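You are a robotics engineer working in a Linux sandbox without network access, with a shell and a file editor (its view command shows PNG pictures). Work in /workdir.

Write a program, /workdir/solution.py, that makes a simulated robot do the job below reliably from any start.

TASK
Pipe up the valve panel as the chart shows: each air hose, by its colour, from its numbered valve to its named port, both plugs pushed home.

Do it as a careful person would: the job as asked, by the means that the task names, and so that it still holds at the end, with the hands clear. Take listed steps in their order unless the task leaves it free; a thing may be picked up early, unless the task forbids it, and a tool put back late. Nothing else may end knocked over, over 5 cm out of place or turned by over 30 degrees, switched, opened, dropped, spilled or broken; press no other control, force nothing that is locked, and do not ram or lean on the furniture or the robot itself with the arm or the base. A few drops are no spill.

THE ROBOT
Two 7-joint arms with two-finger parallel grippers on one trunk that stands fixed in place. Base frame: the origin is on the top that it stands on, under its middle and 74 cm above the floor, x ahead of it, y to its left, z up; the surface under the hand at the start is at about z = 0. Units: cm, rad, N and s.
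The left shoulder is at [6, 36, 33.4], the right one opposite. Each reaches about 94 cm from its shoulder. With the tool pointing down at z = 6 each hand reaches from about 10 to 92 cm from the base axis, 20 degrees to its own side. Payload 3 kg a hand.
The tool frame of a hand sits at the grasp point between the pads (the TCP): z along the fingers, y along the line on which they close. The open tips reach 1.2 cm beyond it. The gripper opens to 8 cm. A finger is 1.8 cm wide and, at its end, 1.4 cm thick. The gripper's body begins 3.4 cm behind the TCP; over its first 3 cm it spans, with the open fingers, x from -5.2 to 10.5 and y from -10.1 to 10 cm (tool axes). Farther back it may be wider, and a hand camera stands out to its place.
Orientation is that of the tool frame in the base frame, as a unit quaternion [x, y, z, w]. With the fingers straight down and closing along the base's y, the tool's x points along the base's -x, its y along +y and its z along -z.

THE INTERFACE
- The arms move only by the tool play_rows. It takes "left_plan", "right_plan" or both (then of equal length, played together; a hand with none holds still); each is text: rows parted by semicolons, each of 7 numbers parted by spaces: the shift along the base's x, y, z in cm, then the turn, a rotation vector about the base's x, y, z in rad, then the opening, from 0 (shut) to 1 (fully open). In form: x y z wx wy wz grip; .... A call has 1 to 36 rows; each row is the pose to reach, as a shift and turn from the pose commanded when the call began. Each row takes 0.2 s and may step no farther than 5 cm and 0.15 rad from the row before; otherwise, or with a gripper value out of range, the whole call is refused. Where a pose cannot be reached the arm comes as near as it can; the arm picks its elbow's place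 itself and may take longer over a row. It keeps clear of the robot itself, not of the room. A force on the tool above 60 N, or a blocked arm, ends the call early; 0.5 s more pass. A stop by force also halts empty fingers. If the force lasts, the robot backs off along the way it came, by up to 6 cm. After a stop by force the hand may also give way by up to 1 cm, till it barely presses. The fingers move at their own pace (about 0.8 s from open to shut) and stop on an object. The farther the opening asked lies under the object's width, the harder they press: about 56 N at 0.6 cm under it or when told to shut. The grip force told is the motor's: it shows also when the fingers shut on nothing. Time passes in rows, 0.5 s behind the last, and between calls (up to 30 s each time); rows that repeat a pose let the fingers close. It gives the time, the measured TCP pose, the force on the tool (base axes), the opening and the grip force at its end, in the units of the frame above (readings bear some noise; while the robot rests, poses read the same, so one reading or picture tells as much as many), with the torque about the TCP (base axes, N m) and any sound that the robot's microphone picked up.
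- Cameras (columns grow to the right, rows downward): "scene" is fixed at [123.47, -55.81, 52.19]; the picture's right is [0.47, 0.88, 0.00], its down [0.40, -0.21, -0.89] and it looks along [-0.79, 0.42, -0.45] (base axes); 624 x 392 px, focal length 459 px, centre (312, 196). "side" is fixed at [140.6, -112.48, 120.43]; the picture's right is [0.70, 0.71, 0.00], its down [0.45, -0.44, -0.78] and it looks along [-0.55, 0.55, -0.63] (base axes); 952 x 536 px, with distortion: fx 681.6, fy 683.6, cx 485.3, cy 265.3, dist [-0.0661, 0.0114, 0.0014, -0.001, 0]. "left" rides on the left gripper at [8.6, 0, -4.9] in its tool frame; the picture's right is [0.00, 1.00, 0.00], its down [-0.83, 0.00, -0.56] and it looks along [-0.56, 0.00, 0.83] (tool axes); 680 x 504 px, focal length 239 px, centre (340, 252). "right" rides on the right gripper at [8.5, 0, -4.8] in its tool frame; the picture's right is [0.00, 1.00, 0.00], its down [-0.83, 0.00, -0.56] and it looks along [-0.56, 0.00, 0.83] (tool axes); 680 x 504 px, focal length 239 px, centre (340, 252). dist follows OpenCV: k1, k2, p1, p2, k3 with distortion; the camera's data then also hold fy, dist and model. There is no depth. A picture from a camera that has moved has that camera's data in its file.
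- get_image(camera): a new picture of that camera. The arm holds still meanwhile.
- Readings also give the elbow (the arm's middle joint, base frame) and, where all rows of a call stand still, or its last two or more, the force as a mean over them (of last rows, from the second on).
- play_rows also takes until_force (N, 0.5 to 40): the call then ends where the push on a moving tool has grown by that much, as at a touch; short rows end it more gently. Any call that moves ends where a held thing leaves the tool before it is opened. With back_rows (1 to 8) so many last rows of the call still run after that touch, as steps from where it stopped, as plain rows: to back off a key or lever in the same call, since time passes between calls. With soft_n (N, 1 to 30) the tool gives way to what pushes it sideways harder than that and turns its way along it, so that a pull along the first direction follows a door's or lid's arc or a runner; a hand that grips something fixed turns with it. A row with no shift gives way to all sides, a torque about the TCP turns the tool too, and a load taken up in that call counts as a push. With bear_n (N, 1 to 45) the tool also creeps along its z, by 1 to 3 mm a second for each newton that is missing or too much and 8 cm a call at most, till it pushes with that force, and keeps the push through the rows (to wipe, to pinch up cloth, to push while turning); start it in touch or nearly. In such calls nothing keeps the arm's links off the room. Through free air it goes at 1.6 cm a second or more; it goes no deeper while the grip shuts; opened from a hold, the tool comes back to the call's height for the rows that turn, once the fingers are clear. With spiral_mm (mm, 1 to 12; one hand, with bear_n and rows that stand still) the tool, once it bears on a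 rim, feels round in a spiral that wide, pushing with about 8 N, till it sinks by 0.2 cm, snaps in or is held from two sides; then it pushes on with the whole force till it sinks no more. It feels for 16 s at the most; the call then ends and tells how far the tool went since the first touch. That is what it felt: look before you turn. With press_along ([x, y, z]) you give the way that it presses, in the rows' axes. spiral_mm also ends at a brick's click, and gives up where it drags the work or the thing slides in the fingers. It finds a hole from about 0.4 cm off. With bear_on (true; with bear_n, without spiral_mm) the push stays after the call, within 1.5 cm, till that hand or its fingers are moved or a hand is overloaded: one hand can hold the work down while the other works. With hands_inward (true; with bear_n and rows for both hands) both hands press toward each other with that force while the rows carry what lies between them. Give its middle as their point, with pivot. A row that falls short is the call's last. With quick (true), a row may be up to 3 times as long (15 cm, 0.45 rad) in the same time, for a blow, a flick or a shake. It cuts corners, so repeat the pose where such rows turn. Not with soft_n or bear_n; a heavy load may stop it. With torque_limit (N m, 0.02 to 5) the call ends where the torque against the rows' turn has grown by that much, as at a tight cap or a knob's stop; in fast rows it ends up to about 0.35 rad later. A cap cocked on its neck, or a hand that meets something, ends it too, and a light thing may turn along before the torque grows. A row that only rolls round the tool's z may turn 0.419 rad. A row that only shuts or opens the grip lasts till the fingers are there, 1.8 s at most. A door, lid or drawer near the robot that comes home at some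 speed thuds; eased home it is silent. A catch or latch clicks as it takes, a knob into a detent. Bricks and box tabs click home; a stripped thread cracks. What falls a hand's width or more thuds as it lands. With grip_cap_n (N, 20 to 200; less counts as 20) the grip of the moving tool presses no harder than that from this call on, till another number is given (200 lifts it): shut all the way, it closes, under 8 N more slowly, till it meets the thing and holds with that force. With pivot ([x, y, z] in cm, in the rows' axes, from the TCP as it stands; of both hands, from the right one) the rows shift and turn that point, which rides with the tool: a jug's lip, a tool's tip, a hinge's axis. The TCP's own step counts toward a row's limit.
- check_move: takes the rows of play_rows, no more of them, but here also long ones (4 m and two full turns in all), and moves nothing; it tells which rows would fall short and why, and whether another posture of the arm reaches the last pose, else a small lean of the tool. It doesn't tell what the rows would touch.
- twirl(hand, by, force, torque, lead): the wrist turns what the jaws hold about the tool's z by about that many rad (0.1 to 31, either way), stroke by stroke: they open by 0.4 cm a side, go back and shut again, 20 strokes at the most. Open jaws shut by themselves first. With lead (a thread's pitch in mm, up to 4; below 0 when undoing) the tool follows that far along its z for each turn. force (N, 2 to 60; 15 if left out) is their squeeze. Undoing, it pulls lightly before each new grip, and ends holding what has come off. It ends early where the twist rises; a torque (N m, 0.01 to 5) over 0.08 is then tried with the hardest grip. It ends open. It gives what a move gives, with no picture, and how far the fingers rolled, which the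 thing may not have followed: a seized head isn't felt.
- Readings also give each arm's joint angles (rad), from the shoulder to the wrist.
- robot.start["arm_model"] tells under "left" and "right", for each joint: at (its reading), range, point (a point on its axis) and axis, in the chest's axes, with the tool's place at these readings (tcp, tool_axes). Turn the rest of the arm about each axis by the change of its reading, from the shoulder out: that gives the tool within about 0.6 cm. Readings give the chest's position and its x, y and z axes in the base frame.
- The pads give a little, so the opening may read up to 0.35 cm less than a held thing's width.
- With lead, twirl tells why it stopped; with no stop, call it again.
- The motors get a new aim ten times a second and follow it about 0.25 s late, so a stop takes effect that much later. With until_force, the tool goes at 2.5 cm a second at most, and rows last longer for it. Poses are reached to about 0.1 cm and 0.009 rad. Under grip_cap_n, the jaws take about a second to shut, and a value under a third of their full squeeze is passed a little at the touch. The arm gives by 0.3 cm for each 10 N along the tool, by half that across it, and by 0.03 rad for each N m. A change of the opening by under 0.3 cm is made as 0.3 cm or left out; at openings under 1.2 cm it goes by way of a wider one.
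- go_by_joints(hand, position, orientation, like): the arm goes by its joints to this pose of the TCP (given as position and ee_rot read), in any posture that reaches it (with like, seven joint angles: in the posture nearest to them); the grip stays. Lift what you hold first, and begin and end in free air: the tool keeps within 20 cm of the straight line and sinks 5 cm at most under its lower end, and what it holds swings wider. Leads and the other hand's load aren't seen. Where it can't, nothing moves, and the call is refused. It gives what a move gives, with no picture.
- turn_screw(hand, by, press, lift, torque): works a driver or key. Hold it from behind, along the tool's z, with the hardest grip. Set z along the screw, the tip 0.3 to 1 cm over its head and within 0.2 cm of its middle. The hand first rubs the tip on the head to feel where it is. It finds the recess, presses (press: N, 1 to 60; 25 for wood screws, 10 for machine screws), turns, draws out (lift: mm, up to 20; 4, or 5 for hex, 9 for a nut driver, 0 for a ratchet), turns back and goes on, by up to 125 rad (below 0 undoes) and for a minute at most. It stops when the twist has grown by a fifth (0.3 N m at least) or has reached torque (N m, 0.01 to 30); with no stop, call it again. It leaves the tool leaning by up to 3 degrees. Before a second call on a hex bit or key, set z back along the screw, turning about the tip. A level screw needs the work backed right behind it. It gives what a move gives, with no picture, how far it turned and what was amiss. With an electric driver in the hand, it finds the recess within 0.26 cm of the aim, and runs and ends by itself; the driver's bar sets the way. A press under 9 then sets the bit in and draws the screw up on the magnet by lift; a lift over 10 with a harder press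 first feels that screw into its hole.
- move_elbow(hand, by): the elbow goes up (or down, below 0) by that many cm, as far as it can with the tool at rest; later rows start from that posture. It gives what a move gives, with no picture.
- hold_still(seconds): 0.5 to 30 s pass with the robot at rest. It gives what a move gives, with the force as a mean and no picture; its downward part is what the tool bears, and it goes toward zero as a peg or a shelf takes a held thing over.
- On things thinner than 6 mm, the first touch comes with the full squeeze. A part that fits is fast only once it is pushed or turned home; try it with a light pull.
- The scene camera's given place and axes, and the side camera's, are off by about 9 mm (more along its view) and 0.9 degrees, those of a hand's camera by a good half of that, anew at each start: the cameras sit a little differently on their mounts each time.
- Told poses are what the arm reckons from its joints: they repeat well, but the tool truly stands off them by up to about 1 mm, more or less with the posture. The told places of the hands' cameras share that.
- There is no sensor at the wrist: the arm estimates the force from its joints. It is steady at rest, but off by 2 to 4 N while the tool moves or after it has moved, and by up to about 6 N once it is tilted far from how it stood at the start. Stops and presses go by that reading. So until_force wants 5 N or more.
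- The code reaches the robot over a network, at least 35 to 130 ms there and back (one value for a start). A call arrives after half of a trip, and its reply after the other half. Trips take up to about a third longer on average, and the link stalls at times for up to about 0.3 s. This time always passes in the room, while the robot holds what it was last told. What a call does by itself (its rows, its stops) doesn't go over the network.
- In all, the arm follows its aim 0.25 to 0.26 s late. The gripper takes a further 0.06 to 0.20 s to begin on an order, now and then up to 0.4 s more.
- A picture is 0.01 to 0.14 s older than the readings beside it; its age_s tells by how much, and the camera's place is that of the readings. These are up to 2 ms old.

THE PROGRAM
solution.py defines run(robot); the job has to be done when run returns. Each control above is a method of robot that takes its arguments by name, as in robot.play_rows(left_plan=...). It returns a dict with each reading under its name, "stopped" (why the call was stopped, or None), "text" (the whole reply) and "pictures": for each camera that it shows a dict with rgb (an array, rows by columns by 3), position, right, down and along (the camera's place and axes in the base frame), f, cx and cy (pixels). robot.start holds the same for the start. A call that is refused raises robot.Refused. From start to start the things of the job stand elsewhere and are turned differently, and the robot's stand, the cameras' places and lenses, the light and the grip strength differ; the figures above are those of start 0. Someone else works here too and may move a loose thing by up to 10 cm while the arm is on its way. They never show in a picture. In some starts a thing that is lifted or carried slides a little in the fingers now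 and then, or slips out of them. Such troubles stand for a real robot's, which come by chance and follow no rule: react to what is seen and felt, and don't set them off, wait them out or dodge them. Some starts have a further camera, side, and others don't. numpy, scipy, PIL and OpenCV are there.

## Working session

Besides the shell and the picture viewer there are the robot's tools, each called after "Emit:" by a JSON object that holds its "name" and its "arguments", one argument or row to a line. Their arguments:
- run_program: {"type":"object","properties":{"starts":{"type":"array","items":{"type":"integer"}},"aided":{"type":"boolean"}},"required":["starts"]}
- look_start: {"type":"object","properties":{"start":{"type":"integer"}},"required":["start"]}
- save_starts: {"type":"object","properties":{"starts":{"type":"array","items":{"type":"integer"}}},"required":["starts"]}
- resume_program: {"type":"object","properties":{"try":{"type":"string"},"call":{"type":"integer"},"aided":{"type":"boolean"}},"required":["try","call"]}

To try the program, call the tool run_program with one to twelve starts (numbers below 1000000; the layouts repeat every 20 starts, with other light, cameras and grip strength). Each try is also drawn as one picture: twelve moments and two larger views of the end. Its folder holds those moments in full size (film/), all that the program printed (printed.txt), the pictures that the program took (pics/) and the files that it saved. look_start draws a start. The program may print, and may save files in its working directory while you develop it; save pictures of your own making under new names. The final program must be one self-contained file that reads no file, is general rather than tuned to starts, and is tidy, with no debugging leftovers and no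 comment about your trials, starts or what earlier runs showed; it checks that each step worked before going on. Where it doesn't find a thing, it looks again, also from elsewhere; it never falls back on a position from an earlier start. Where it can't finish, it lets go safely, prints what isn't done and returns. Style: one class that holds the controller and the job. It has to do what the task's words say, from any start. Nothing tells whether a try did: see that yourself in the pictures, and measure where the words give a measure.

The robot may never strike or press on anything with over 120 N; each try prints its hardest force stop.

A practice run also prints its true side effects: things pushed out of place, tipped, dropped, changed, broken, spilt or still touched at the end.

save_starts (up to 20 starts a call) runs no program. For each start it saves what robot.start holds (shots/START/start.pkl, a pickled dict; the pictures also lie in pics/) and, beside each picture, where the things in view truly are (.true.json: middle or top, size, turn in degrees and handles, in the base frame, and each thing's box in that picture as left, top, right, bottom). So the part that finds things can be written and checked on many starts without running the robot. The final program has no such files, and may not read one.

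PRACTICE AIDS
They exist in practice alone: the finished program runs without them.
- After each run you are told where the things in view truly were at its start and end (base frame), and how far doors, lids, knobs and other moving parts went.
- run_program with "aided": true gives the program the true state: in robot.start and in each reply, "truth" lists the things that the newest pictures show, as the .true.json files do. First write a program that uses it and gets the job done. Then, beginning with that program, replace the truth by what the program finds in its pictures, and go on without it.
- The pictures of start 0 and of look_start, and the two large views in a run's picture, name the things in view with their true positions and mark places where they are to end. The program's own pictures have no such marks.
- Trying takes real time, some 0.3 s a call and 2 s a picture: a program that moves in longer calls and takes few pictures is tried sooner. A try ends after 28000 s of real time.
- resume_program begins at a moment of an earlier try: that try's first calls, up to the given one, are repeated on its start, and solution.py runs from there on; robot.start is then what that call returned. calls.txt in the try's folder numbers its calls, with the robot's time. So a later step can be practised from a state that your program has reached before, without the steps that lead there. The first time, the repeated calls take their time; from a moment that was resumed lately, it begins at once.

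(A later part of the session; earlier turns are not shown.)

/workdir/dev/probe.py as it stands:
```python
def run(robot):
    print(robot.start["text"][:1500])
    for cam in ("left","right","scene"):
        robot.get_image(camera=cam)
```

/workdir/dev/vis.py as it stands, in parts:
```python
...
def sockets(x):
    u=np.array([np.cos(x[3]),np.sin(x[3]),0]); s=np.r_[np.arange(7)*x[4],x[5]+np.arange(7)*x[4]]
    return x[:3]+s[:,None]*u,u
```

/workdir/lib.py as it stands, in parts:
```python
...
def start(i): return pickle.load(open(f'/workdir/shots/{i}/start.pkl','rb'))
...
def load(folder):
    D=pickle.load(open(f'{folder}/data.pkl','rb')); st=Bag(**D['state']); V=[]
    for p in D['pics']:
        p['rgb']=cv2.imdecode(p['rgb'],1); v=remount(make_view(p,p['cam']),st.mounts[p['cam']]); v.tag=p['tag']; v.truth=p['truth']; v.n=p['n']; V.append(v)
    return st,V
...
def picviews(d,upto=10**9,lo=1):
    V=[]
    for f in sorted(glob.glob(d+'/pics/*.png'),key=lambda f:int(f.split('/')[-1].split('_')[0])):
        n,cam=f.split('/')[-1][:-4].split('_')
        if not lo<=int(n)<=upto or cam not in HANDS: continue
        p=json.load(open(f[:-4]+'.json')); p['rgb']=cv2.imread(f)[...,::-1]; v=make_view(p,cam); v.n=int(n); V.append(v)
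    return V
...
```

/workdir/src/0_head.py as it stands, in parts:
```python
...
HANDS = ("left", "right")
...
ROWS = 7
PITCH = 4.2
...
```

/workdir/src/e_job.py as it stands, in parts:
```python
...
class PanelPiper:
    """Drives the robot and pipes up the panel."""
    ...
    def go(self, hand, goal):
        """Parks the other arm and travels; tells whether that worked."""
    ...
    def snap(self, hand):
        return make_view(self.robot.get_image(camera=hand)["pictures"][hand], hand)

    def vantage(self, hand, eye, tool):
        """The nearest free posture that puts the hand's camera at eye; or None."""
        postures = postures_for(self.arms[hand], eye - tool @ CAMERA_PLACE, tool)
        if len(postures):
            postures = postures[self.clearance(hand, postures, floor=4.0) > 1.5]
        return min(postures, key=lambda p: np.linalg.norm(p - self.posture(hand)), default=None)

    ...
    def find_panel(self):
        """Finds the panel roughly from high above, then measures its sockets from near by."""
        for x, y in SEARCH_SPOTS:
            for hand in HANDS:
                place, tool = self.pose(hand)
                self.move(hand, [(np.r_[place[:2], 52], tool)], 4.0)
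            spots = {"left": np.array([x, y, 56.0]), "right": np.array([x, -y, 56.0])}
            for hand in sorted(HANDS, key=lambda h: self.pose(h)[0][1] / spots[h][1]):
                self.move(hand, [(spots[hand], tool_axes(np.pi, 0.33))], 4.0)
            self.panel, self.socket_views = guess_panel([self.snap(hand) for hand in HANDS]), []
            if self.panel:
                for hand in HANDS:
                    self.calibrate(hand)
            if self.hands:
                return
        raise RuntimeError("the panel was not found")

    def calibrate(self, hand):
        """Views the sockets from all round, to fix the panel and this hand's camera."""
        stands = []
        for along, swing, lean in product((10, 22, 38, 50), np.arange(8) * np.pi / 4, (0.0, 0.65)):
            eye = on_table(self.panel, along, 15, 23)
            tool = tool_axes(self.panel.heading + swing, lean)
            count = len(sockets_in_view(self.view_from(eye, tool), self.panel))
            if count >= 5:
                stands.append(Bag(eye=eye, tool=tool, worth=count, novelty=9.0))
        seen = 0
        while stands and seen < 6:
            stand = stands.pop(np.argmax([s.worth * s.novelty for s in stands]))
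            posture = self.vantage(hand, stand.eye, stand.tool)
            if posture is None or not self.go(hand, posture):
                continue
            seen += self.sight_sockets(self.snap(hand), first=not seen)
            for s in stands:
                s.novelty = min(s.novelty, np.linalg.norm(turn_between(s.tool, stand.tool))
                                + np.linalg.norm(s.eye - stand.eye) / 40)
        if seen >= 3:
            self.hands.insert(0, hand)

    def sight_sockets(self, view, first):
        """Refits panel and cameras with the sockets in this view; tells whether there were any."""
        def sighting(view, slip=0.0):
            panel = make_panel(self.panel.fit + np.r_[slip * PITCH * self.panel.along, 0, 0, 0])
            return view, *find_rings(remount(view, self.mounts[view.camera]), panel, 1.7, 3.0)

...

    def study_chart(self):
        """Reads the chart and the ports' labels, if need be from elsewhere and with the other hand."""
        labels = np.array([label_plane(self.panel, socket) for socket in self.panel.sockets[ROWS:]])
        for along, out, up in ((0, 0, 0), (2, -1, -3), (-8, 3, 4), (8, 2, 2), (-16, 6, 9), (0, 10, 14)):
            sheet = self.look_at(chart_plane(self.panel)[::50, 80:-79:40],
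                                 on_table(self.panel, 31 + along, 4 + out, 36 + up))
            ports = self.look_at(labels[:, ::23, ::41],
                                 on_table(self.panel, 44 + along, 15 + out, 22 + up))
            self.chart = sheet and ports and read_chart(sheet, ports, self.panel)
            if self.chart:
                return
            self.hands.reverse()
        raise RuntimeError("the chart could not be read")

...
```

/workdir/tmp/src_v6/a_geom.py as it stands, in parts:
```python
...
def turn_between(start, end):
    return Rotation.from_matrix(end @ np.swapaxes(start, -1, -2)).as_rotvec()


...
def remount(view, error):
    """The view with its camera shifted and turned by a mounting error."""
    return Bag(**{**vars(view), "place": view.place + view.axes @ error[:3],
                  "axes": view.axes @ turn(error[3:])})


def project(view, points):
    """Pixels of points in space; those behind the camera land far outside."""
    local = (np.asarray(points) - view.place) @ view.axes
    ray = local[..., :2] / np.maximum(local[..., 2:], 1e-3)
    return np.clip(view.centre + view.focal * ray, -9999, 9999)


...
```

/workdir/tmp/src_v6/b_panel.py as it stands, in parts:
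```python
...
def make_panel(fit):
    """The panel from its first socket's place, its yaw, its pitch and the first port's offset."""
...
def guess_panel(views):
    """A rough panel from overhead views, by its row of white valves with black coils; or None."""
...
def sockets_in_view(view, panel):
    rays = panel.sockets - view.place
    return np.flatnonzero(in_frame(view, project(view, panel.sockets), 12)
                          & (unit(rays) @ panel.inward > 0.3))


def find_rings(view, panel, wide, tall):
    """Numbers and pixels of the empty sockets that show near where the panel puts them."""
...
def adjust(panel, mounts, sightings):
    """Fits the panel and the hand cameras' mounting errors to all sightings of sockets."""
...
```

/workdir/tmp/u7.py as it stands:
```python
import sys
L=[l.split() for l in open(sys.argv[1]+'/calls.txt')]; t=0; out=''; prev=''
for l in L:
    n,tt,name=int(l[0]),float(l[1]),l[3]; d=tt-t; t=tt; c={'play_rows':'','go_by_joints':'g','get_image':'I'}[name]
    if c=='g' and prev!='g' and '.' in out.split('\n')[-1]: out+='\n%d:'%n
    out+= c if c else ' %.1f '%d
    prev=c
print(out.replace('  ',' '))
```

View /workdir/runs/025_start126/film.png

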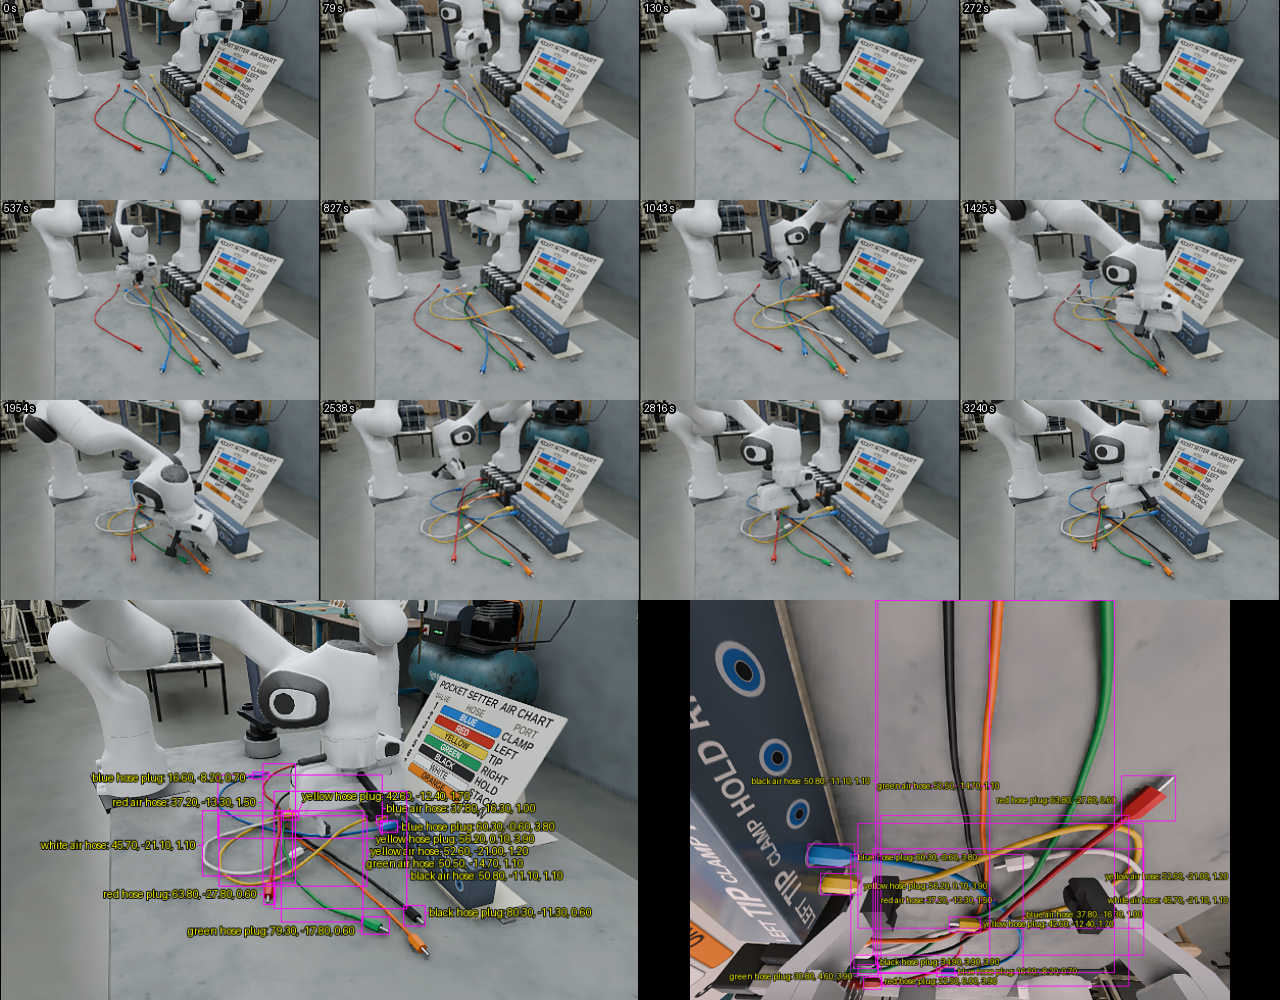

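```bash
cd /workdir && cat > tmp/w1.py <<'E'
exec(open('lib.py').read())
d=sys.argv[1]
V=picviews(d,112); i=int(d.split('start')[-1]); j=PanelPiper(Bag(start=start(i%20)))
j.panel=guess_panel(V[:2]); print('guess',j.panel.fit); k=2; seen={h:0 for h in HANDS}
while V[k].place[2]<28:
    v=V[k]; ok=j.sight_sockets(v,first=not seen[v.camera]); seen[v.camera]+=ok
    r=remount(v,j.mounts[v.camera]); n,p=find_rings(r,j.panel,1.7,3.0)
    print(v.n,v.camera,ok,len(sockets_in_view(r,j.panel)),[int(x) for x in n],'res %.2f'%(abs(project(r,j.panel.sockets[n])-p).mean() if n else -1),j.panel.fit,j.mounts[v.camera]); k+=1
st,_=load('runs/022_start206'); print('206:',st.panel.fit)
E
OMP_NUM_THREADS=1 python3 tmp/w1.py runs/025_start126
```

```text
guess [22.611  8.796  4.     6.1    4.2   34.2  ]
13 left True 13 [6, 8, 9, 10, 11, 12] res 0.32 [18.09  10.084  1.186  6.099  4.113 34.906] [-0.    -0.    -0.    -0.     0.064  0.006]
16 left False 14 [] res -1.00 [18.09  10.084  1.186  6.099  4.113 34.906] [-0.    -0.    -0.    -0.     0.064  0.006]
18 left True 6 [8, 9, 10, 11, 12, 13] res 0.06 [18.619  7.635  3.659  6.106  4.196 34.198] [ 0.281 -0.241 -0.742  0.002  0.001  0.001]
22 left True 6 [8, 9, 10, 11, 12, 13] res 0.11 [18.4    7.687  3.662  6.109  4.216 34.379] [ 0.362 -0.227 -0.809  0.     0.001 -0.   ]
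24 left True 6 [8, 9, 10, 11, 12, 13] res 0.12 [18.471  7.581  3.814  6.109  4.201 34.276] [ 0.347 -0.207 -0.901  0.     0.002 -0.001]
27 left True 7 [1, 2, 3, 4, 5, 6] res 0.15 [18.522  7.611  3.823  6.108  4.197 34.256] [ 0.366 -0.227 -0.887 -0.001  0.001 -0.   ]
29 left True 7 [1, 2, 3, 4, 5, 6] res 0.27 [18.537  7.569  3.853  6.109  4.195 34.234] [ 0.377 -0.197 -0.901 -0.     0.     0.   ]
38 right True 12 [0, 1, 2, 3, 4, 5, 6, 7, 8, 9, 10] res 0.09 [18.527  7.575  3.854  6.109  4.199 34.232] [ 3.152 -0.185  0.827  0.001 -0.001 -0.01 ]
42 right True 10 [4, 5, 6, 7, 9, 10, 11, 12, 13] res 0.49 [18.501  7.58   3.861  6.109  4.202 34.23 ] [ 3.192 -0.245  0.83  -0.002 -0.002 -0.009]
47 right False 6 [] res -1.00 [18.501  7.58   3.861  6.109  4.202 34.23 ] [ 3.192 -0.245  0.83  -0.002 -0.002 -0.009]
51 right False 7 [] res -1.00 [18.501  7.58   3.861  6.109  4.202 34.23 ] [ 3.192 -0.245  0.83  -0.002 -0.002 -0.009]
54 right False 6 [] res -1.00 [18.501  7.58   3.861  6.109  4.202 34.23 ] [ 3.192 -0.245  0.83  -0.002 -0.002 -0.009]
57 right False 6 [] res -1.00 [18.501  7.58   3.861  6.109  4.202 34.23 ] [ 3.192 -0.245  0.83  -0.002 -0.002 -0.009]
60 right False 6 [] res -1.00 [18.501  7.58   3.861  6.109  4.202 34.23 ] [ 3.192 -0.245  0.83  -0.002 -0.002 -0.009]
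64 right False 7 [] res -1.00 [18.501  7.58   3.861  6.109  4.202 34.23 ] [ 3.192 -0.245  0.83  -0.002 -0.002 -0.009]
66 right False 6 [] res -1.00 [18.501  7.58   3.861  6.109  4.202 34.23 ] [ 3.192 -0.245  0.83  -0.002 -0.002 -0.009]
69 right False 6 [] res -1.00 [18.501  7.58   3.861  6.109  4.202 34.23 ] [ 3.192 -0.245  0.83  -0.002 -0.002 -0.009]
71 right True 10 [4, 5, 6, 7, 8, 9, 10, 11, 12, 13] res 0.19 [18.473  7.592  3.844  6.109  4.209 34.248] [ 3.193 -0.276  0.817 -0.003 -0.001 -0.01 ]
75 right False 6 [] res -1.00 [18.473  7.592  3.844  6.109  4.209 34.248] [ 3.193 -0.276  0.817 -0.003 -0.001 -0.01 ]
80 right False 6 [] res -1.00 [18.473  7.592  3.844  6.109  4.209 34.248] [ 3.193 -0.276  0.817 -0.003 -0.001 -0.01 ]
85 right False 6 [] res -1.00 [18.473  7.592  3.844  6.109  4.209 34.248] [ 3.193 -0.276  0.817 -0.003 -0.001 -0.01 ]
89 right False 7 [] res -1.00 [18.473  7.592  3.844  6.109  4.209 34.248] [ 3.193 -0.276  0.817 -0.003 -0.001 -0.01 ]
92 right True 11 [2, 3, 4, 5, 6, 7, 9, 10] res 0.61 [18.466  7.602  3.843  6.109  4.212 34.246] [ 3.201 -0.286  0.823 -0.004 -0.001 -0.01 ]
96 right True 13 [1, 2, 3, 4, 5, 6, 7, 8, 9, 10, 11, 12, 13] res 0.38 [18.469  7.615  3.833  6.109  4.213 34.252] [ 3.204 -0.281  0.836 -0.003 -0.001 -0.011]
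99 right False 5 [] res -1.00 [18.469  7.615  3.833  6.109  4.213 34.252] [ 3.204 -0.281  0.836 -0.003 -0.001 -0.011]
104 right False 5 [] res -1.00 [18.469  7.615  3.833  6.109  4.213 34.252] [ 3.204 -0.281  0.836 -0.003 -0.001 -0.011]
108 right False 5 [] res -1.00 [18.469  7.615  3.833  6.109  4.213 34.252] [ 3.204 -0.281  0.836 -0.003 -0.001 -0.011]
111 right False 5 [] res -1.00 [18.469  7.615  3.833  6.109  4.213 34.252] [ 3.204 -0.281  0.836 -0.003 -0.001 -0.011]Traceback (most recent call last):
  File "/workdir/tmp/w1.py", line 5, in <module>
    while V[k].place[2]<28:
          ~^^^
IndexError: list index out of range
```

```bash
cd /workdir; python3 tmp/u7.py runs/025_start129 | sed -n 8,60p | cut -c1-170; head -3 runs/025_start129/calls.txt; ls runs/025_start129/film
```

```text
113:ggIggI 1.5 I 1.0 3.5 4.1 0.8 1.6 11.3 1.0 8.3 2.0 2.0 1.5 2.0 2.0 2.3 2.2 2.5 I
138:ggIggI 3.7 4.2 0.7 1.8 12.8 2.1 4.3 0.8 1.9 2.4 3.8 I
156:ggIggI 3.5 3.8 0.7 1.8 8.1 2.2 3.8 0.7 2.0 2.3 3.8 I
174:gggIgI 3.4 4.1 0.8 1.6 6.5 2.2 3.2 0.8 1.9 2.4 3.7 I
192:gIggI 1.7 I 1.2 3.5 4.2 0.7 1.6 10.6 1.0 13.1 2.0 1.9 2.0 2.0 1.5 2.0 1.5 2.4 1.9 2.5 I
218:ggIggggI 1.3 I 1.0 3.5 3.5 0.8 1.9 1.2 1.3 12.7 1.0 6.7 1.9 2.0 1.6 1.9 1.6 2.3 2.0 2.5 I
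247:ggIggggI 1.8 I 1.1 3.6 3.8 0.7 1.6 16.2 1.0 13.1 1.9 2.0 1.5 2.0 1.6 2.3 1.9 2.6 I
274:ggIggI 1.3 I 1.0 3.5 3.3 0.8 1.7 1.2 1.4 9.6 1.0 8.6 2.0 2.0 1.9 2.0 1.9 2.0 2.0 1.9 2.0 1.9 1.8 2.0 1.9 2.0 1.9 2.0 2.0 1.9 2.0 1.9 2.0 1.5 2.0 2.5 2.3 2.0 3.0 I
320:ggIggggI 1.2 I 1.9 
331:gggggggI 1.2 I 1.2 3.4 3.4 0.7 1.8 1.1 1.4 15.8 1.0 11.7 2.0 1.9 2.0 1.9 2.0 2.0 1.9 2.0 2.1 1.8 2.0 1.9 1.6 1.9 2.4 2.4 1.9 2.9 I
370:ggIgggI 1.7 I 1.2 3.5 4.1 0.7 1.6 11.0 1.0 12.0 2.0 1.9 1.6 2.0 1.7 2.3 2.0 2.5 I
396:gggIggI 1.2 I 1.2 3.5 3.8 0.8 1.8 10.9 1.0 5.2 2.0 1.9 2.0 2.0 1.5 2.0 6.5 2.4 1.9 2.5 I
424:ggIggIggIggggg 1.0 I 4.0 4.0 0.7 1.8 5.3 4.2 0.7 3.9 0.8 1.5 2.3 4.1 2.4 I
454:ggggIggggI 3.5 3.9 1.1 1.8 10.2 2.1 4.1 0.7 2.0 2.3 4.9 I
476:ggIgggggI 1.0 I 1.0 3.5 3.2 0.8 1.9 1.2 1.3 14.3 1.0 6.7 1.9 2.0 2.0 1.9 1.6 1.9 2.4 2.4 2.1 2.3 I
508:gggIgggI 1.6 I 1.0 3.3 3.3 0.8 1.9 1.2 1.4 11.0 1.1 8.7 2.0 1.9 2.0 1.9 1.6 2.0 1.9 2.4 1.9 2.5 I
539:ggIgggggI 3.2 2.2 1.5 2.8 I
553:ggIggggI 1.2 I 1.0 3.3 4.0 0.7 2.0 13.8 1.0 6.5 2.0 1.9 2.0 1.5 2.0 2.0 2.3 1.8 2.6 I
581:ggIggggg 1.0 I 4.0 4.2 1.5 1.8 12.7 2.2 3.5 0.7 2.8 2.3 3.9 I
603:gggIgggggI 3.6 3.6 0.8 2.6 1.1 1.4 6.1 2.1 3.5 0.7 2.0 2.3 3.8 I
627:ggIgggI 1.6 I 1.8 4.3 3.9 0.7 1.6 9.2 1.0 5.6 2.0 1.9 1.6 2.0 2.2 2.3 1.9 2.5 I
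653:ggIggI 3.4 4.0 0.8 1.7 10.2 2.1 4.1 0.8 1.9 2.4 3.8 I
671:ggIggI 1.2 I 1.0 3.5 4.0 0.8 1.5 13.4 0.9 11.7 2.0 2.0 1.5 2.0 1.9 2.4 2.0 2.5 I
696:ggIggI 3.4 4.2 0.8 1.5 8.2 2.1 4.1 0.8 2.5 2.4 3.8 I
714:ggIggI 3.6 4.0 0.7 1.8 8.1 2.2 3.9 0.7 2.0 2.3 3.9 I
732:gIgI 1.2 I 1.2 3.5 4.0 0.7 1.8 13.3 0.9 5.7 2.0 1.9 2.0 1.9 1.6 2.0 1.9 2.4 1.9 2.6 I
757:gg 4.3 1.8 1.5 1.6 1.9 2.4 1.9 2.6 I
768:gg 4.3 1.7 1.6 1.5 2.0 2.3 1.8 2.6 I
779:gg 4.3 1.6 1.5 1.6 2.0 2.3 2.0 2.5 I
790:gg 5.1 1.5 1.6 1.5 1.6 2.3 2.0 2.5 I
801:gg 4.3 1.6 1.5 1.6 2.0 2.3 2.0 2.6 I
812:gg 4.3 1.6 1.5 1.6 2.0 2.3 2.0 2.5 I
823:gg 4.3 1.6 1.5 1.6 1.6 2.3 2.0 2.6 I
834:gg 4.3 1.8 1.6 1.5 2.0 2.3 1.8 2.6 I
845:g 4.3 1.5 1.6 1.6 2.0 2.3 1.9 2.6 I
855:g 4.3 1.5 1.6 1.5 2.0 2.4 1.9 2.6 I
865:gg 4.2 1.6 1.6 1.5 2.0 2.3 2.0 2.5 I
876:g 4.3 1.6 1.5 1.6 2.0 2.3 2.0 2.5 I
886:g 4.3 1.6 1.5 1.6 2.0 2.3 1.7 2.6 I
896:g 4.3 1.6 1.5 1.6 1.9 2.4 1.9 2.6 I
906:ggIggI
1 1.8 s play_rows
2 3.3 s play_rows
3 4.5 s play_rows
00_0s.png
01_49s.png
02_108s.png
03_177s.png
04_282s.png
05_439s.png
06_709s.png
07_886s.png
08_1102s.png
09_1359s.png
10_1677s.png
11_2020s.png
```

```bash
cd /workdir && sed -n 417,420p runs/025_start129/calls.txt; cat > solution.py <<'E'
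def run(robot):
    print([l[:260] for l in robot.start["text"].split("\n") if any(k in l for k in ("stop","force","position","width","heard"))])
    for cam in ("left","right"):
        robot.get_image(camera=cam)
E
cp solution.py dev/probe.py
```

```text
417 946.1 s play_rows
418 948.1 s play_rows
419 954.6 s play_rows
420 957.0 s play_rows
```

Emit:
{"name": "resume_program", "arguments": {
  "try": "025_start129",
  "call": 419
}}

```text
start 129: the program ran to its end; ended at 955 s after 2 calls; force stops 0; side effects: vp hose blue is still touched; picture: runs/026_start129/film.png
truly, at the start (base frame, cm): blue air hose middle [31.9, 2.5, -0.3]; blue hose plug middle [21.2, 28.0, 0.1], turned -124.0 degrees; blue hose plug middle [36.6, -27.2, 0.1], turned -144.0 degrees; red air hose middle [19.0, -6.8, -0.2]; red hose plug middle [9.2, 23.1, 0.1], turned 83.0 degrees; red hose plug middle [26.3, -36.7, 0.1], turned -5.0 degrees; yellow air hose middle [34.9, -0.6, -0.3]; yellow hose plug middle [34.6, 30.5, 0.1], turned 47.0 degrees; yellow hose plug middle [39.9, -31.0, 0.1], turned -147.0 degrees; green air hose middle [31.9, -19.7, -0.3]; green hose plug middle [24.5, 11.1, 0.1], turned 99.0 degrees; green hose plug middle [39.5, -50.5, 0.1], turned 99.0 degrees; black air hose middle [41.4, -7.4, -0.3]; black hose plug middle [36.6, 23.9, 0.1], turned 161.0 degrees; black hose plug middle [46.3, -38.8, 0.1], turned 97.0 degrees; white air hose middle [21.3, -9.3, -0.3]
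truly, at the end (base frame, cm): blue air hose middle [37.4, 1.8, 2.0]; blue hose plug middle [34.2, 28.7, 0.1], turned -170.0 degrees; blue hose plug middle [46.9, -19.4, 3.3], turned -98.0 degrees; red air hose middle [20.3, -0.3, 0.5]; red hose plug middle [8.8, 25.9, 0.1], turned 47.0 degrees; red hose plug middle [45.6, -11.1, 3.3], turned 102.0 degrees; yellow air hose middle [33.7, -0.4, 0.2]; yellow hose plug middle [33.0, 27.1, 0.5], turned -2.0 degrees; yellow hose plug middle [46.2, -15.3, 3.3], turned 179.0 degrees; green air hose middle [30.6, -15.6, 0.4]; green hose plug middle [42.0, 10.2, 3.4], turned 148.0 degrees; green hose plug middle [30.8, -46.7, 0.1], turned 144.0 degrees; black air hose middle [26.7, -14.2, 0.6]; black hose plug middle [42.7, 6.0, 3.3], turned 92.0 degrees; black hose plug middle [31.8, -42.0, 0.1], turned -62.0 degrees; white air hose middle [22.6, -12.7, 0.5]
['left_position: [24.32, 71.82, 57.05]', 'left_contact_force: [1.0, -0.5, -0.7]', 'left_mean force: [1.04, -0.48, -0.7]', 'left_grip_width: 8.0', 'left_grasp_force: 0.0', 'right_position: [41.2, 10.01, 4.31]', 'right_contact_force: [-1.4, 0.5, 0.7]', 'right_mean force: [-1.35, 0.49, 0.65]', 'right_grip_width: 2.39', 'right_grasp_force: 0.8', 'chest position: [0.0, -0.0, 33.39]']
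```

```bash
cd /workdir && ls -d runs/01[89]* runs/020*; for d in runs/01[89]* runs/020*; do head -c 300 $d/printed.txt | tr '\n' ' '; grep -i stop $d/printed.txt | cut -c1-250; tail -6 $d/calls.txt | head -4 | tr '\n' ';'; echo; done; grep -h -B1 -E "above 60|force.*(6[0-9]|[7-9][0-9]) N|blocked" runs/022_*/log.txt runs/01[45]_*/log.txt | sed -E 's/q \[[^]]*\]//' | cut -c1-210 | head -24
```

```text
runs/018_start116
runs/019_start116
runs/020_start116
t: 751.1 left_position: [24.26, 71.78, 57.07] left_ee_rot: [-0.146, 0.982, 0.099, 0.071] left_contact_force: [1.3, 1.2, -2.6] left_mean force: [1.37, 1.14, -2.83] left_moment: [-0.09, 0.14, 0.03] left_grip_width: 7.99 left_grasp_force: 0.0 left_joint angles: [-1.134, -0.602, 0.023, 2.103, 0.017, 1.3stops so far: 1, the hardest at 101 N
stopped in row 4 (right hand): the force on the tool passed its limit at 101 N (the readings are from after the stop); the commanded pose is now the measured one
336 744.2 s play_rows;337 745.0 s play_rows;338 751.1 s play_rows;339 751.1 s get_image;
[29.85, 10.89, 1.5] [-0.6, -0.4, 1.7] 2.34 stopped in row 14 (right hand): the force on the tool changed by as much as was asked; the 744.9 [29.82, 10.9, 1.48] F [0.0, -0.4, 2.3] None w 2.34 0.7  751.1 [29.81, 10.99, 1.98] F [0.0, 0.6, 14.1] [-0.76, -0.95, 7.18] w 0.76 31.1  [29.85, 10.89, 1.5] [-0.6, -0.4, 1.7] 2.34 stopped in row 14 (right hand): the force on the tool changed by as much as was asked; the
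333 736.1 s get_image;334 737.3 s play_rows;335 740.9 s play_rows;336 744.2 s play_rows;
[29.85, 10.89, 1.5] [-0.6, -0.4, 1.7] 2.34 stopped in row 14 (right hand): the force on the tool changed by as much as was asked; the 744.9 [29.82, 10.9, 1.48] F [0.0, -0.4, 2.3] None w 2.34 0.7  750.5 [29.82, 10.89, 1.49] F [-0.2, -0.7, 3.4] [-0.32, -0.58, 3.46] w 1.73 18.0  751.9 [29.83, 10.88, 1.[29.85, 10.89, 1.5] [-0.6, -0.4, 1.7] 2.34 stopped in row 14 (right hand): the force on the tool changed by as much as was asked; the
339 751.9 s play_rows;340 753.2 s play_rows;341 754.8 s play_rows;342 760.3 s play_rows;
290 637.5 play r [21.88, 15.24, 2.82] F [2.3, 0.5, 3.7] w 2.3   {'until_force': 14}  
291 641.5 play r [21.92, 15.22, 0.83] F [2.8, -0.3, 2.2] w 2.3   {'until_force': 7}  stopped in row 17 (right hand): the force on the tool passed its limit at 60 N (the readings are from after the stop); the co
--
#    700 close 0.04 False
701 1563.4 play r [27.73, -57.15, 9.84] F [0.1, 0.6, 0.2] w 2.26     stopped in row 2 (right hand): the arm was blocked (arm near the robot's body); the commanded pose is now the measured one
--
425 826.3 play r [29.34, -10.38, 12.58] F [-4.9, 33.2, -19.3] w 7.62     
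426 827.6 go_b r [33.04, -11.79, 13.75] F [-0.6, 25.8, -14.8] w 7.53  dq 0.92   stopped (right hand): the force on the tool passed its limit at 74 N (the readings are from after the stop); the commanded pose is
427 828.9 go_b r [36.75, -13.64, 15.81] F [-7.2, 27.8, -18.8] w 7.29  dq 0.66   stopped (right hand): the force on the tool passed its limit at 74 N (the readings are from after the stop); the commanded pose is
428 830.0 go_b r [38.61, -15.04, 17.75] F [-1.4, -0.6, 2.3] w 7.01  dq 0.51   stopped (right hand): the force on the tool passed its limit at 96 N (the readings are from after the stop); the commanded pose is n
--
1047 2112.4 play r [38.14, -46.51, 3.29] F [1.6, 2.5, 1.1] w 1.59     
1048 2116.3 play r [38.2, -46.54, 1.23] F [2.2, 0.0, -0.1] w 1.59   {'until_force': 7}  stopped in row 17 (right hand): the force on the tool passed its limit at 60 N (the readings are from after the stop); the
--
581 1219.3 play r [75.22, -30.22, 3.44] F [-1.1, 0.5, 1.8] w 2.26     
582 1222.2 play r [75.12, -30.17, 2.04] F [1.8, 1.4, 2.5] w 2.26   {'until_force': 7}  stopped in row 12 (right hand): the force on the tool passed its limit at 60 N (the readings are from after the stop); the 
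--
215 402.6 play l [30.58, 35.72, 3.37] F [-0.6, 0.5, 2.8] w 2.62     
216 406.1 play l [30.49, 35.7, 1.39] F [-0.1, 1.4, 1.3] w 2.62   {'until_force': 7}  stopped in row 15 (left hand): the force on the tool passed its limit at 60 N (the readings are from after the stop); the com
--
#    791 stand 2.00 2.28
792 1611.9 play r [37.55, -11.49, 4.81] F [0.3, 0.1, 3.6] w 2.55     stopped in row 4 (right hand): the force on the tool passed its limit at 94 N (the readings are from after the stop); the commanded pose is n
--
#    624 close 0.04 False
```

```bash
cd /workdir && python3 - <<'E'
p='src/e_job.py'; s=open(p).read()
def rep(a,b):
    global s
    assert s.count(a)==1,(s.count(a),a)
    s=s.replace(a,b)
rep('''            if self.panel:
                for hand in HANDS:
                    self.calibrate(hand)
            if self.hands:
                return
''','''            if self.panel:
                for hand in HANDS:
                    self.calibrate(hand)
                self.hands = [hand for hand in reversed(HANDS) if len(self.agreeing_views(hand)) >= 3]
                seen = {socket for hand in self.hands for view in self.agreeing_views(hand) for socket in view}
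                if len(seen) == 2 * ROWS:
                    return
''')
a=s.index('        seen = 0\n        while stands'); b=s.index('    def study_chart')
s=s[:a]+'''        while stands and len(self.agreeing_views(hand)) < 6:
            stand = stands.pop(np.argmax([s.worth * s.novelty for s in stands]))
            posture = self.vantage(hand, stand.eye, stand.tool)
            if posture is None or not self.go(hand, posture):
                continue
            self.socket_views.append(self.snap(hand))
            self.refit(hand)
            for s in stands:
                s.novelty = min(s.novelty, np.linalg.norm(turn_between(s.tool, stand.tool))
                                + np.linalg.norm(s.eye - stand.eye) / 40)

    def refit(self, hand):
        """Fits the panel and the cameras to all views of the sockets.

        The sockets look alike, so the fit so far may have miscounted them. It is weighed against
        others with the panel farther along and with this hand's camera as told.
        """
        def sightings(mount, slip):
            panel = make_panel(self.panel.fit + np.r_[slip * PITCH * self.panel.along, 0, 0, 0])
            mounts = {**self.mounts, hand: mount}
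            found = [(view, *find_rings(remount(view, mounts[view.camera]), panel, 1.7, 4.5))
                     for view in self.socket_views]
            return [sighting for sighting in found if len(sighting[1]) >= 3]

        guesses = product((self.mounts[hand], np.zeros(6)), (0, -0.5, 0.5, -1, 1))
        best = max((sightings(*guess) for guess in guesses),
                   key=lambda found: sum(len(numbers) for _, numbers, _ in found))
        if best:
            self.panel, self.mounts = adjust(self.panel, self.mounts, best)

    def agreeing_views(self, hand):
        """The sockets seen in each of this hand's views that bear out the fit; none unless most do."""
        views = [remount(view, self.mounts[hand]) for view in self.socket_views if view.camera == hand]
        found = [(find_rings(view, self.panel, 0.4, 0.4)[0], sockets_in_view(view, self.panel))
                 for view in views]
        agreeing = [seen for seen, due in found if len(seen) > 0.6 * len(due)]
        return agreeing if len(agreeing) > 0.7 * len(views) else []

'''+s[b:]
open(p,'w').write(s)
E
cat > tmp/w2.py <<'E'
# calibration regression on saved views, with added mount errors and bad guesses
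exec(open('lib.py').read())
import os
cv2.setNumThreads(1)
trials=int(sys.argv[1])
for d in sys.argv[2:]:
    V=picviews(d,125); i=int(d.split('start')[-1]); g=guess_panel(V[:2]); W=[]
    for v in V[2:]:
        if v.place[2]>=28: break
        W.append(v)
    rng=np.random.default_rng(i); ref=None; out=[]
    for t in range(trials):
        j=PanelPiper(Bag(start=start(i%20))); t0=time.process_time()
        err={h:rng.normal(size=6)*[.7,.7,1.,.01,.01,.01]*(t>0) for h in HANDS}
        j.panel=make_panel(g.fit+(t>0)*np.r_[g.axes@(rng.normal(size=3)*[1.3,1.0,.3]),rng.normal()*.01,0,0]); used=0
        for h in HANDS:
            for v in W:
                if v.camera==h and len(j.agreeing_views(h))<6:
                    j.socket_views.append(remount(remount(v,ref[1][h]),err[h]) if t else v); j.refit(h); used+=1
        A={h:j.agreeing_views(h) for h in HANDS}; seen={int(s) for h in HANDS if len(A[h])>=3 for v in A[h] for s in v}
        if not t: ref=(j.panel,j.mounts); out.append('%s guess%s m%.1f'%(j.panel.fit[:3],np.round((g.origin-j.panel.origin)@g.axes,1),max(abs(m[:3]).max() for m in j.mounts.values())))
        out.append('%d+%d/%d:%d e%.1f'%(len(A['left']),len(A['right']),used,len(seen),abs(j.panel.sockets-ref[0].sockets).max()))
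    print(i,*out,'%.0fs'%(time.process_time()-t0),sep=' | ',flush=True)
E
export OMP_NUM_THREADS=1; python3 tmp/w2.py 2 runs/025_start126 runs/025_start120
```

```text
126 | [22.669  6.869  3.841] guess[-0.4  1.9  0.2] m1.0 | 6+6/12:14 e0.0 | 6+6/12:14 e0.0 | 27s
120 | [24.065  6.87   3.939] guess[-0.   0.4  0.1] m0.4 | 6+6/12:14 e0.0 | 6+6/12:14 e0.0 | 26s
```

```bash
cd /workdir && export OMP_NUM_THREADS=1; (nohup python3 tmp/w2.py 4 runs/025_* runs/016_* > tmp/w2a.txt 2>&1 &); (nohup python3 tmp/w2.py 4 runs/017_* runs/021_* > tmp/w2b.txt 2>&1 &); sleep 1; cat solution.py
```

```text
def run(robot):
    print([l[:260] for l in robot.start["text"].split("\n") if any(k in l for k in ("stop","force","position","width","heard"))])
    for cam in ("left","right"):
        robot.get_image(camera=cam)
```

Emit:
{"name": "resume_program", "arguments": {
  "try": "025_start129",
  "call": 616
}}

```text
start 129: the program ran to its end; ended at 1403 s after 2 calls; force stops 1, the hardest at 109 N; side effects: vp hose white b is still touched; picture: runs/027_start129/film.png
truly, at the start (base frame, cm): blue air hose middle [31.9, 2.5, -0.3]; blue hose plug middle [21.2, 28.0, 0.1], turned -124.0 degrees; blue hose plug middle [36.6, -27.2, 0.1], turned -144.0 degrees; red air hose middle [19.0, -6.8, -0.2]; red hose plug middle [9.2, 23.1, 0.1], turned 83.0 degrees; red hose plug middle [26.3, -36.7, 0.1], turned -5.0 degrees; yellow air hose middle [34.9, -0.6, -0.3]; yellow hose plug middle [34.6, 30.5, 0.1], turned 47.0 degrees; yellow hose plug middle [39.9, -31.0, 0.1], turned -147.0 degrees; green air hose middle [31.9, -19.7, -0.3]; green hose plug middle [24.5, 11.1, 0.1], turned 99.0 degrees; green hose plug middle [39.5, -50.5, 0.1], turned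 99.0 degrees; black air hose middle [41.4, -7.4, -0.3]; black hose plug middle [36.6, 23.9, 0.1], turned 161.0 degrees; black hose plug middle [46.3, -38.8, 0.1], turned 97.0 degrees; white air hose middle [21.3, -9.3, -0.3]
truly, at the end (base frame, cm): blue air hose middle [32.3, -1.8, 1.4]; blue hose plug middle [39.9, 22.6, 3.4], turned 100.0 degrees; blue hose plug middle [46.9, -19.4, 3.3], turned -109.0 degrees; red air hose middle [21.6, -1.2, 0.7]; red hose plug middle [8.1, 25.2, 0.1], turned -178.0 degrees; red hose plug middle [45.6, -11.1, 3.3], turned 102.0 degrees; yellow air hose middle [28.4, 1.4, 0.2]; yellow hose plug middle [18.3, 29.4, 0.1], turned -161.0 degrees; yellow hose plug middle [46.2, -15.3, 3.3], turned 174.0 degrees; green air hose middle [32.7, -12.5, 0.8]; green hose plug middle [42.0, 10.2, 3.3], turned 69.0 degrees; green hose plug middle [48.3, -27.7, 3.3], turned 179.0 degrees; black air hose middle [32.1, -11.3, 1.0]; black hose plug middle [42.7, 6.0, 3.3], turned 88.0 degrees; black hose plug middle [47.6, -23.6, 3.3], turned -169.0 degrees; white air hose middle [34.7, -17.9, 2.2]
['left_position: [24.22, 71.79, 57.07]', 'left_contact_force: [0.9, -0.5, 0.4]', 'left_mean force: [0.88, -0.44, 0.37]', 'left_grip_width: 8.0', 'left_grasp_force: 0.0', 'right_position: [49.37, -41.49, 1.14]', 'right_contact_force: [0.3, 0.3, 0.0]', 'right_mean force: [0.66, 0.28, 1.26]', 'right_grip_width: 1.33', 'right_grasp_force: 17.5', 'chest position: [0.0, -0.0, 33.39]', 'stops so far: 1, the hardest at 109 N']
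```

Emit:
{"name": "resume_program", "arguments": {
  "try": "025_start129",
  "call": 548
}}

```text
start 129: the program ran to its end; ended at 1247 s after 2 calls; force stops 1, the hardest at 109 N; side effects: none; picture: runs/028_start129/film.png
truly, at the start (base frame, cm): blue air hose middle [31.9, 2.5, -0.3]; blue hose plug middle [21.2, 28.0, 0.1], turned -124.0 degrees; blue hose plug middle [36.6, -27.2, 0.1], turned -144.0 degrees; red air hose middle [19.0, -6.8, -0.2]; red hose plug middle [9.2, 23.1, 0.1], turned 83.0 degrees; red hose plug middle [26.3, -36.7, 0.1], turned -5.0 degrees; yellow air hose middle [34.9, -0.6, -0.3]; yellow hose plug middle [34.6, 30.5, 0.1], turned 47.0 degrees; yellow hose plug middle [39.9, -31.0, 0.1], turned -147.0 degrees; green air hose middle [31.9, -19.7, -0.3]; green hose plug middle [24.5, 11.1, 0.1], turned 99.0 degrees; green hose plug middle [39.5, -50.5, 0.1], turned 99.0 degrees; black air hose middle [41.4, -7.4, -0.3]; black hose plug middle [36.6, 23.9, 0.1], turned 161.0 degrees; black hose plug middle [46.3, -38.8, 0.1], turned 97.0 degrees; white air hose middle [21.3, -9.3, -0.3]
truly, at the end (base frame, cm): blue air hose middle [33.0, -2.8, 1.6]; blue hose plug middle [39.9, 22.6, 3.4], turned 104.0 degrees; blue hose plug middle [46.9, -19.4, 3.3], turned -106.0 degrees; red air hose middle [20.3, -0.3, 0.5]; red hose plug middle [8.8, 25.9, 0.1], turned 33.0 degrees; red hose plug middle [45.6, -11.1, 3.3], turned 102.0 degrees; yellow air hose middle [28.8, 1.3, 0.2]; yellow hose plug middle [18.3, 29.1, 0.1], turned -146.0 degrees; yellow hose plug middle [46.2, -15.3, 3.3], turned 173.0 degrees; green air hose middle [30.6, -15.2, 0.3]; green hose plug middle [42.0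, 10.2, 3.3], turned 78.0 degrees; green hose plug middle [31.1, -46.3, 0.1], turned 164.0 degrees; black air hose middle [30.6, -11.0, 1.2]; black hose plug middle [42.7, 6.0, 3.3], turned 84.0 degrees; black hose plug middle [47.6, -23.6, 3.4], turned 9.0 degrees; white air hose middle [22.6, -12.7, 0.5]
['left_position: [24.27, 71.84, 57.06]', 'left_contact_force: [0.5, -1.1, 1.2]', 'left_grip_width: 8.0', 'left_grasp_force: 0.1', 'right_position: [19.4, -31.3, 4.75]', 'right_contact_force: [1.7, 2.3, 2.3]', 'right_grip_width: 6.57', 'right_grasp_force: 0.1', 'chest position: [0.0, -0.0, 33.39]', 'stops so far: 1, the hardest at 109 N']
```

```bash
cd /workdir; cat tmp/w2a.txt tmp/w2b.txt | sed -E 's/\[[^]]*\] guess/g/; s/ +/ /g'
```

```text
120 | g[-0. 0.4 0.1] m0.4 | 6+6/12:14 e0.0 | 6+6/12:14 e0.0 | 6+6/12:14 e0.0 | 6+6/12:14 e0.0 | 25s
121 | g[ 0.5 -0.9 1. ] m0.6 | 6+6/12:14 e0.0 | 0+0/12:0 e19.5 | 6+6/12:14 e0.0 | 0+0/12:0 e15.1 | 15s
122 | g[ 0.5 -0.3 0. ] m1.2 | 6+6/12:14 e0.0 | 6+6/12:14 e0.0 | 6+6/12:14 e0.0 | 6+6/12:14 e0.0 | 25s
123 | g[-0.4 0.2 0.6] m0.8 | 6+6/12:14 e0.0 | 6+6/12:14 e0.0 | 0+0/12:0 e4.6 | 0+0/12:0 e7.9 | 25s
124 | g[ 0.3 -0. 0.4] m0.8 | 6+6/12:14 e0.0 | 6+6/12:14 e0.0 | 0+0/12:0 e6.9 | 6+6/12:14 e0.0 | 26s
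125 | g[-0.1 0.5 0.8] m0.8 | 6+6/12:14 e0.0 | 6+6/12:14 e0.0 | 6+6/12:14 e0.0 | 6+6/12:14 e0.0 | 27s
126 | g[-0.4 1.9 0.2] m1.0 | 6+6/12:14 e0.0 | 6+6/12:14 e0.0 | 6+6/12:14 e0.0 | 7+6/13:13 e4.1 | 29s
127 | g[-0.1 0.4 0.7] m0.7 | 6+6/12:14 e0.0 | 6+6/12:14 e0.0 | 6+6/12:14 e0.0 | 0+0/12:0 e13.6 | 18s
128 | g[ 0.8 -0.6 0.6] m1.8 | 6+6/12:14 e0.0 | 6+6/12:14 e0.0 | 0+0/12:0 e3.6 | 0+0/12:0 e2.6 | 25s
129 | g[0.9 1. 0.6] m0.4 | 6+6/12:14 e0.0 | 6+6/12:14 e0.0 | 6+6/12:14 e0.0 | 0+0/12:0 e2.3 | 24s
100 | g[-0.7 0.9 0. ] m0.8 | 6+6/12:14 e0.0 | 6+6/12:14 e0.0 | 6+6/12:14 e0.0 | 6+6/12:14 e0.0 | 24s
101 | g[-0.4 0.2 0.9] m0.7 | 6+6/12:14 e0.0 | 6+6/12:14 e0.0 | 6+6/12:13 e4.2 | 6+6/12:14 e0.0 | 26s
110 | g[-0.3 -0.2 0.5] m0.4 | 6+6/12:14 e0.0 | 0+0/12:0 e3.0 | 0+0/12:0 e19.2 | 6+6/12:14 e0.0 | 24s
111 | g[ 0.4 -0.5 0.9] m1.5 | 6+6/12:14 e0.0 | 6+6/12:14 e0.0 | 6+6/12:14 e0.0 | 6+6/12:14 e0.0 | 26s
112 | g[0.2 0.2 0.7] m0.9 | 6+6/12:14 e0.0 | 6+6/12:14 e0.0 | 6+6/12:14 e0.0 | 0+0/12:0 e38.5 | 4s
113 | g[-0.1 -0.5 0.6] m0.5 | 6+6/12:14 e0.0 | 0+0/12:0 e7.9 | 6+6/12:14 e0.0 | 0+0/12:0 e2.3 | 24s
114 | g[-0.8 -1.1 0.9] m0.9 | 6+6/12:14 e0.0 | 6+6/12:14 e0.0 | 0+0/14:0 e33.2 | 7+6/13:14 e0.0 | 29s
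115 | g[-0.5 0.4 0.1] m0.5 | 6+6/12:14 e0.0 | 6+6/12:14 e0.0 | 6+6/12:14 e0.0 | 6+6/12:14 e0.0 | 26s
116 | g[0.5 0.5 0.6] m0.7 | 6+6/12:14 e0.0 | 6+6/12:14 e0.0 | 6+6/12:14 e0.0 | 0+0/12:0 e7.1 | 25s
117 | g[1.4 0.4 0.1] m1.1 | 6+6/12:14 e0.0 | 6+6/12:14 e0.0 | 0+0/12:0 e3.9 | 6+6/12:14 e0.0 | 24s
118 | g[-0. 0. 0.] m1.0 | 6+6/12:14 e0.0 | 6+6/12:14 e0.0 | 6+6/12:14 e0.0 | 6+6/12:14 e0.0 | 26s
119 | g[-0.1 0.2 0.2] m0.9 | 6+6/12:14 e0.0 | 6+6/12:14 e0.0 | 0+0/12:0 e36.7 | 6+6/12:14 e0.0 | 24s
Traceback (most recent call last):
 File "/workdir/tmp/w2.py", line 7, in <module>
 V=picviews(d,125); i=int(d.split('start')[-1]); g=guess_panel(V[:2]); W=[]
 ~~~~~~~~~~~^^^^^^^
 File "/workdir/src/b_panel.py", line 40, in guess_panel
 score = np.max([cv2.filter2D(top, -1, 2 * kernel / abs(kernel).sum()) for top in tops], 0)
ValueError: zero-size array to reduction operation maximum which has no identity
```

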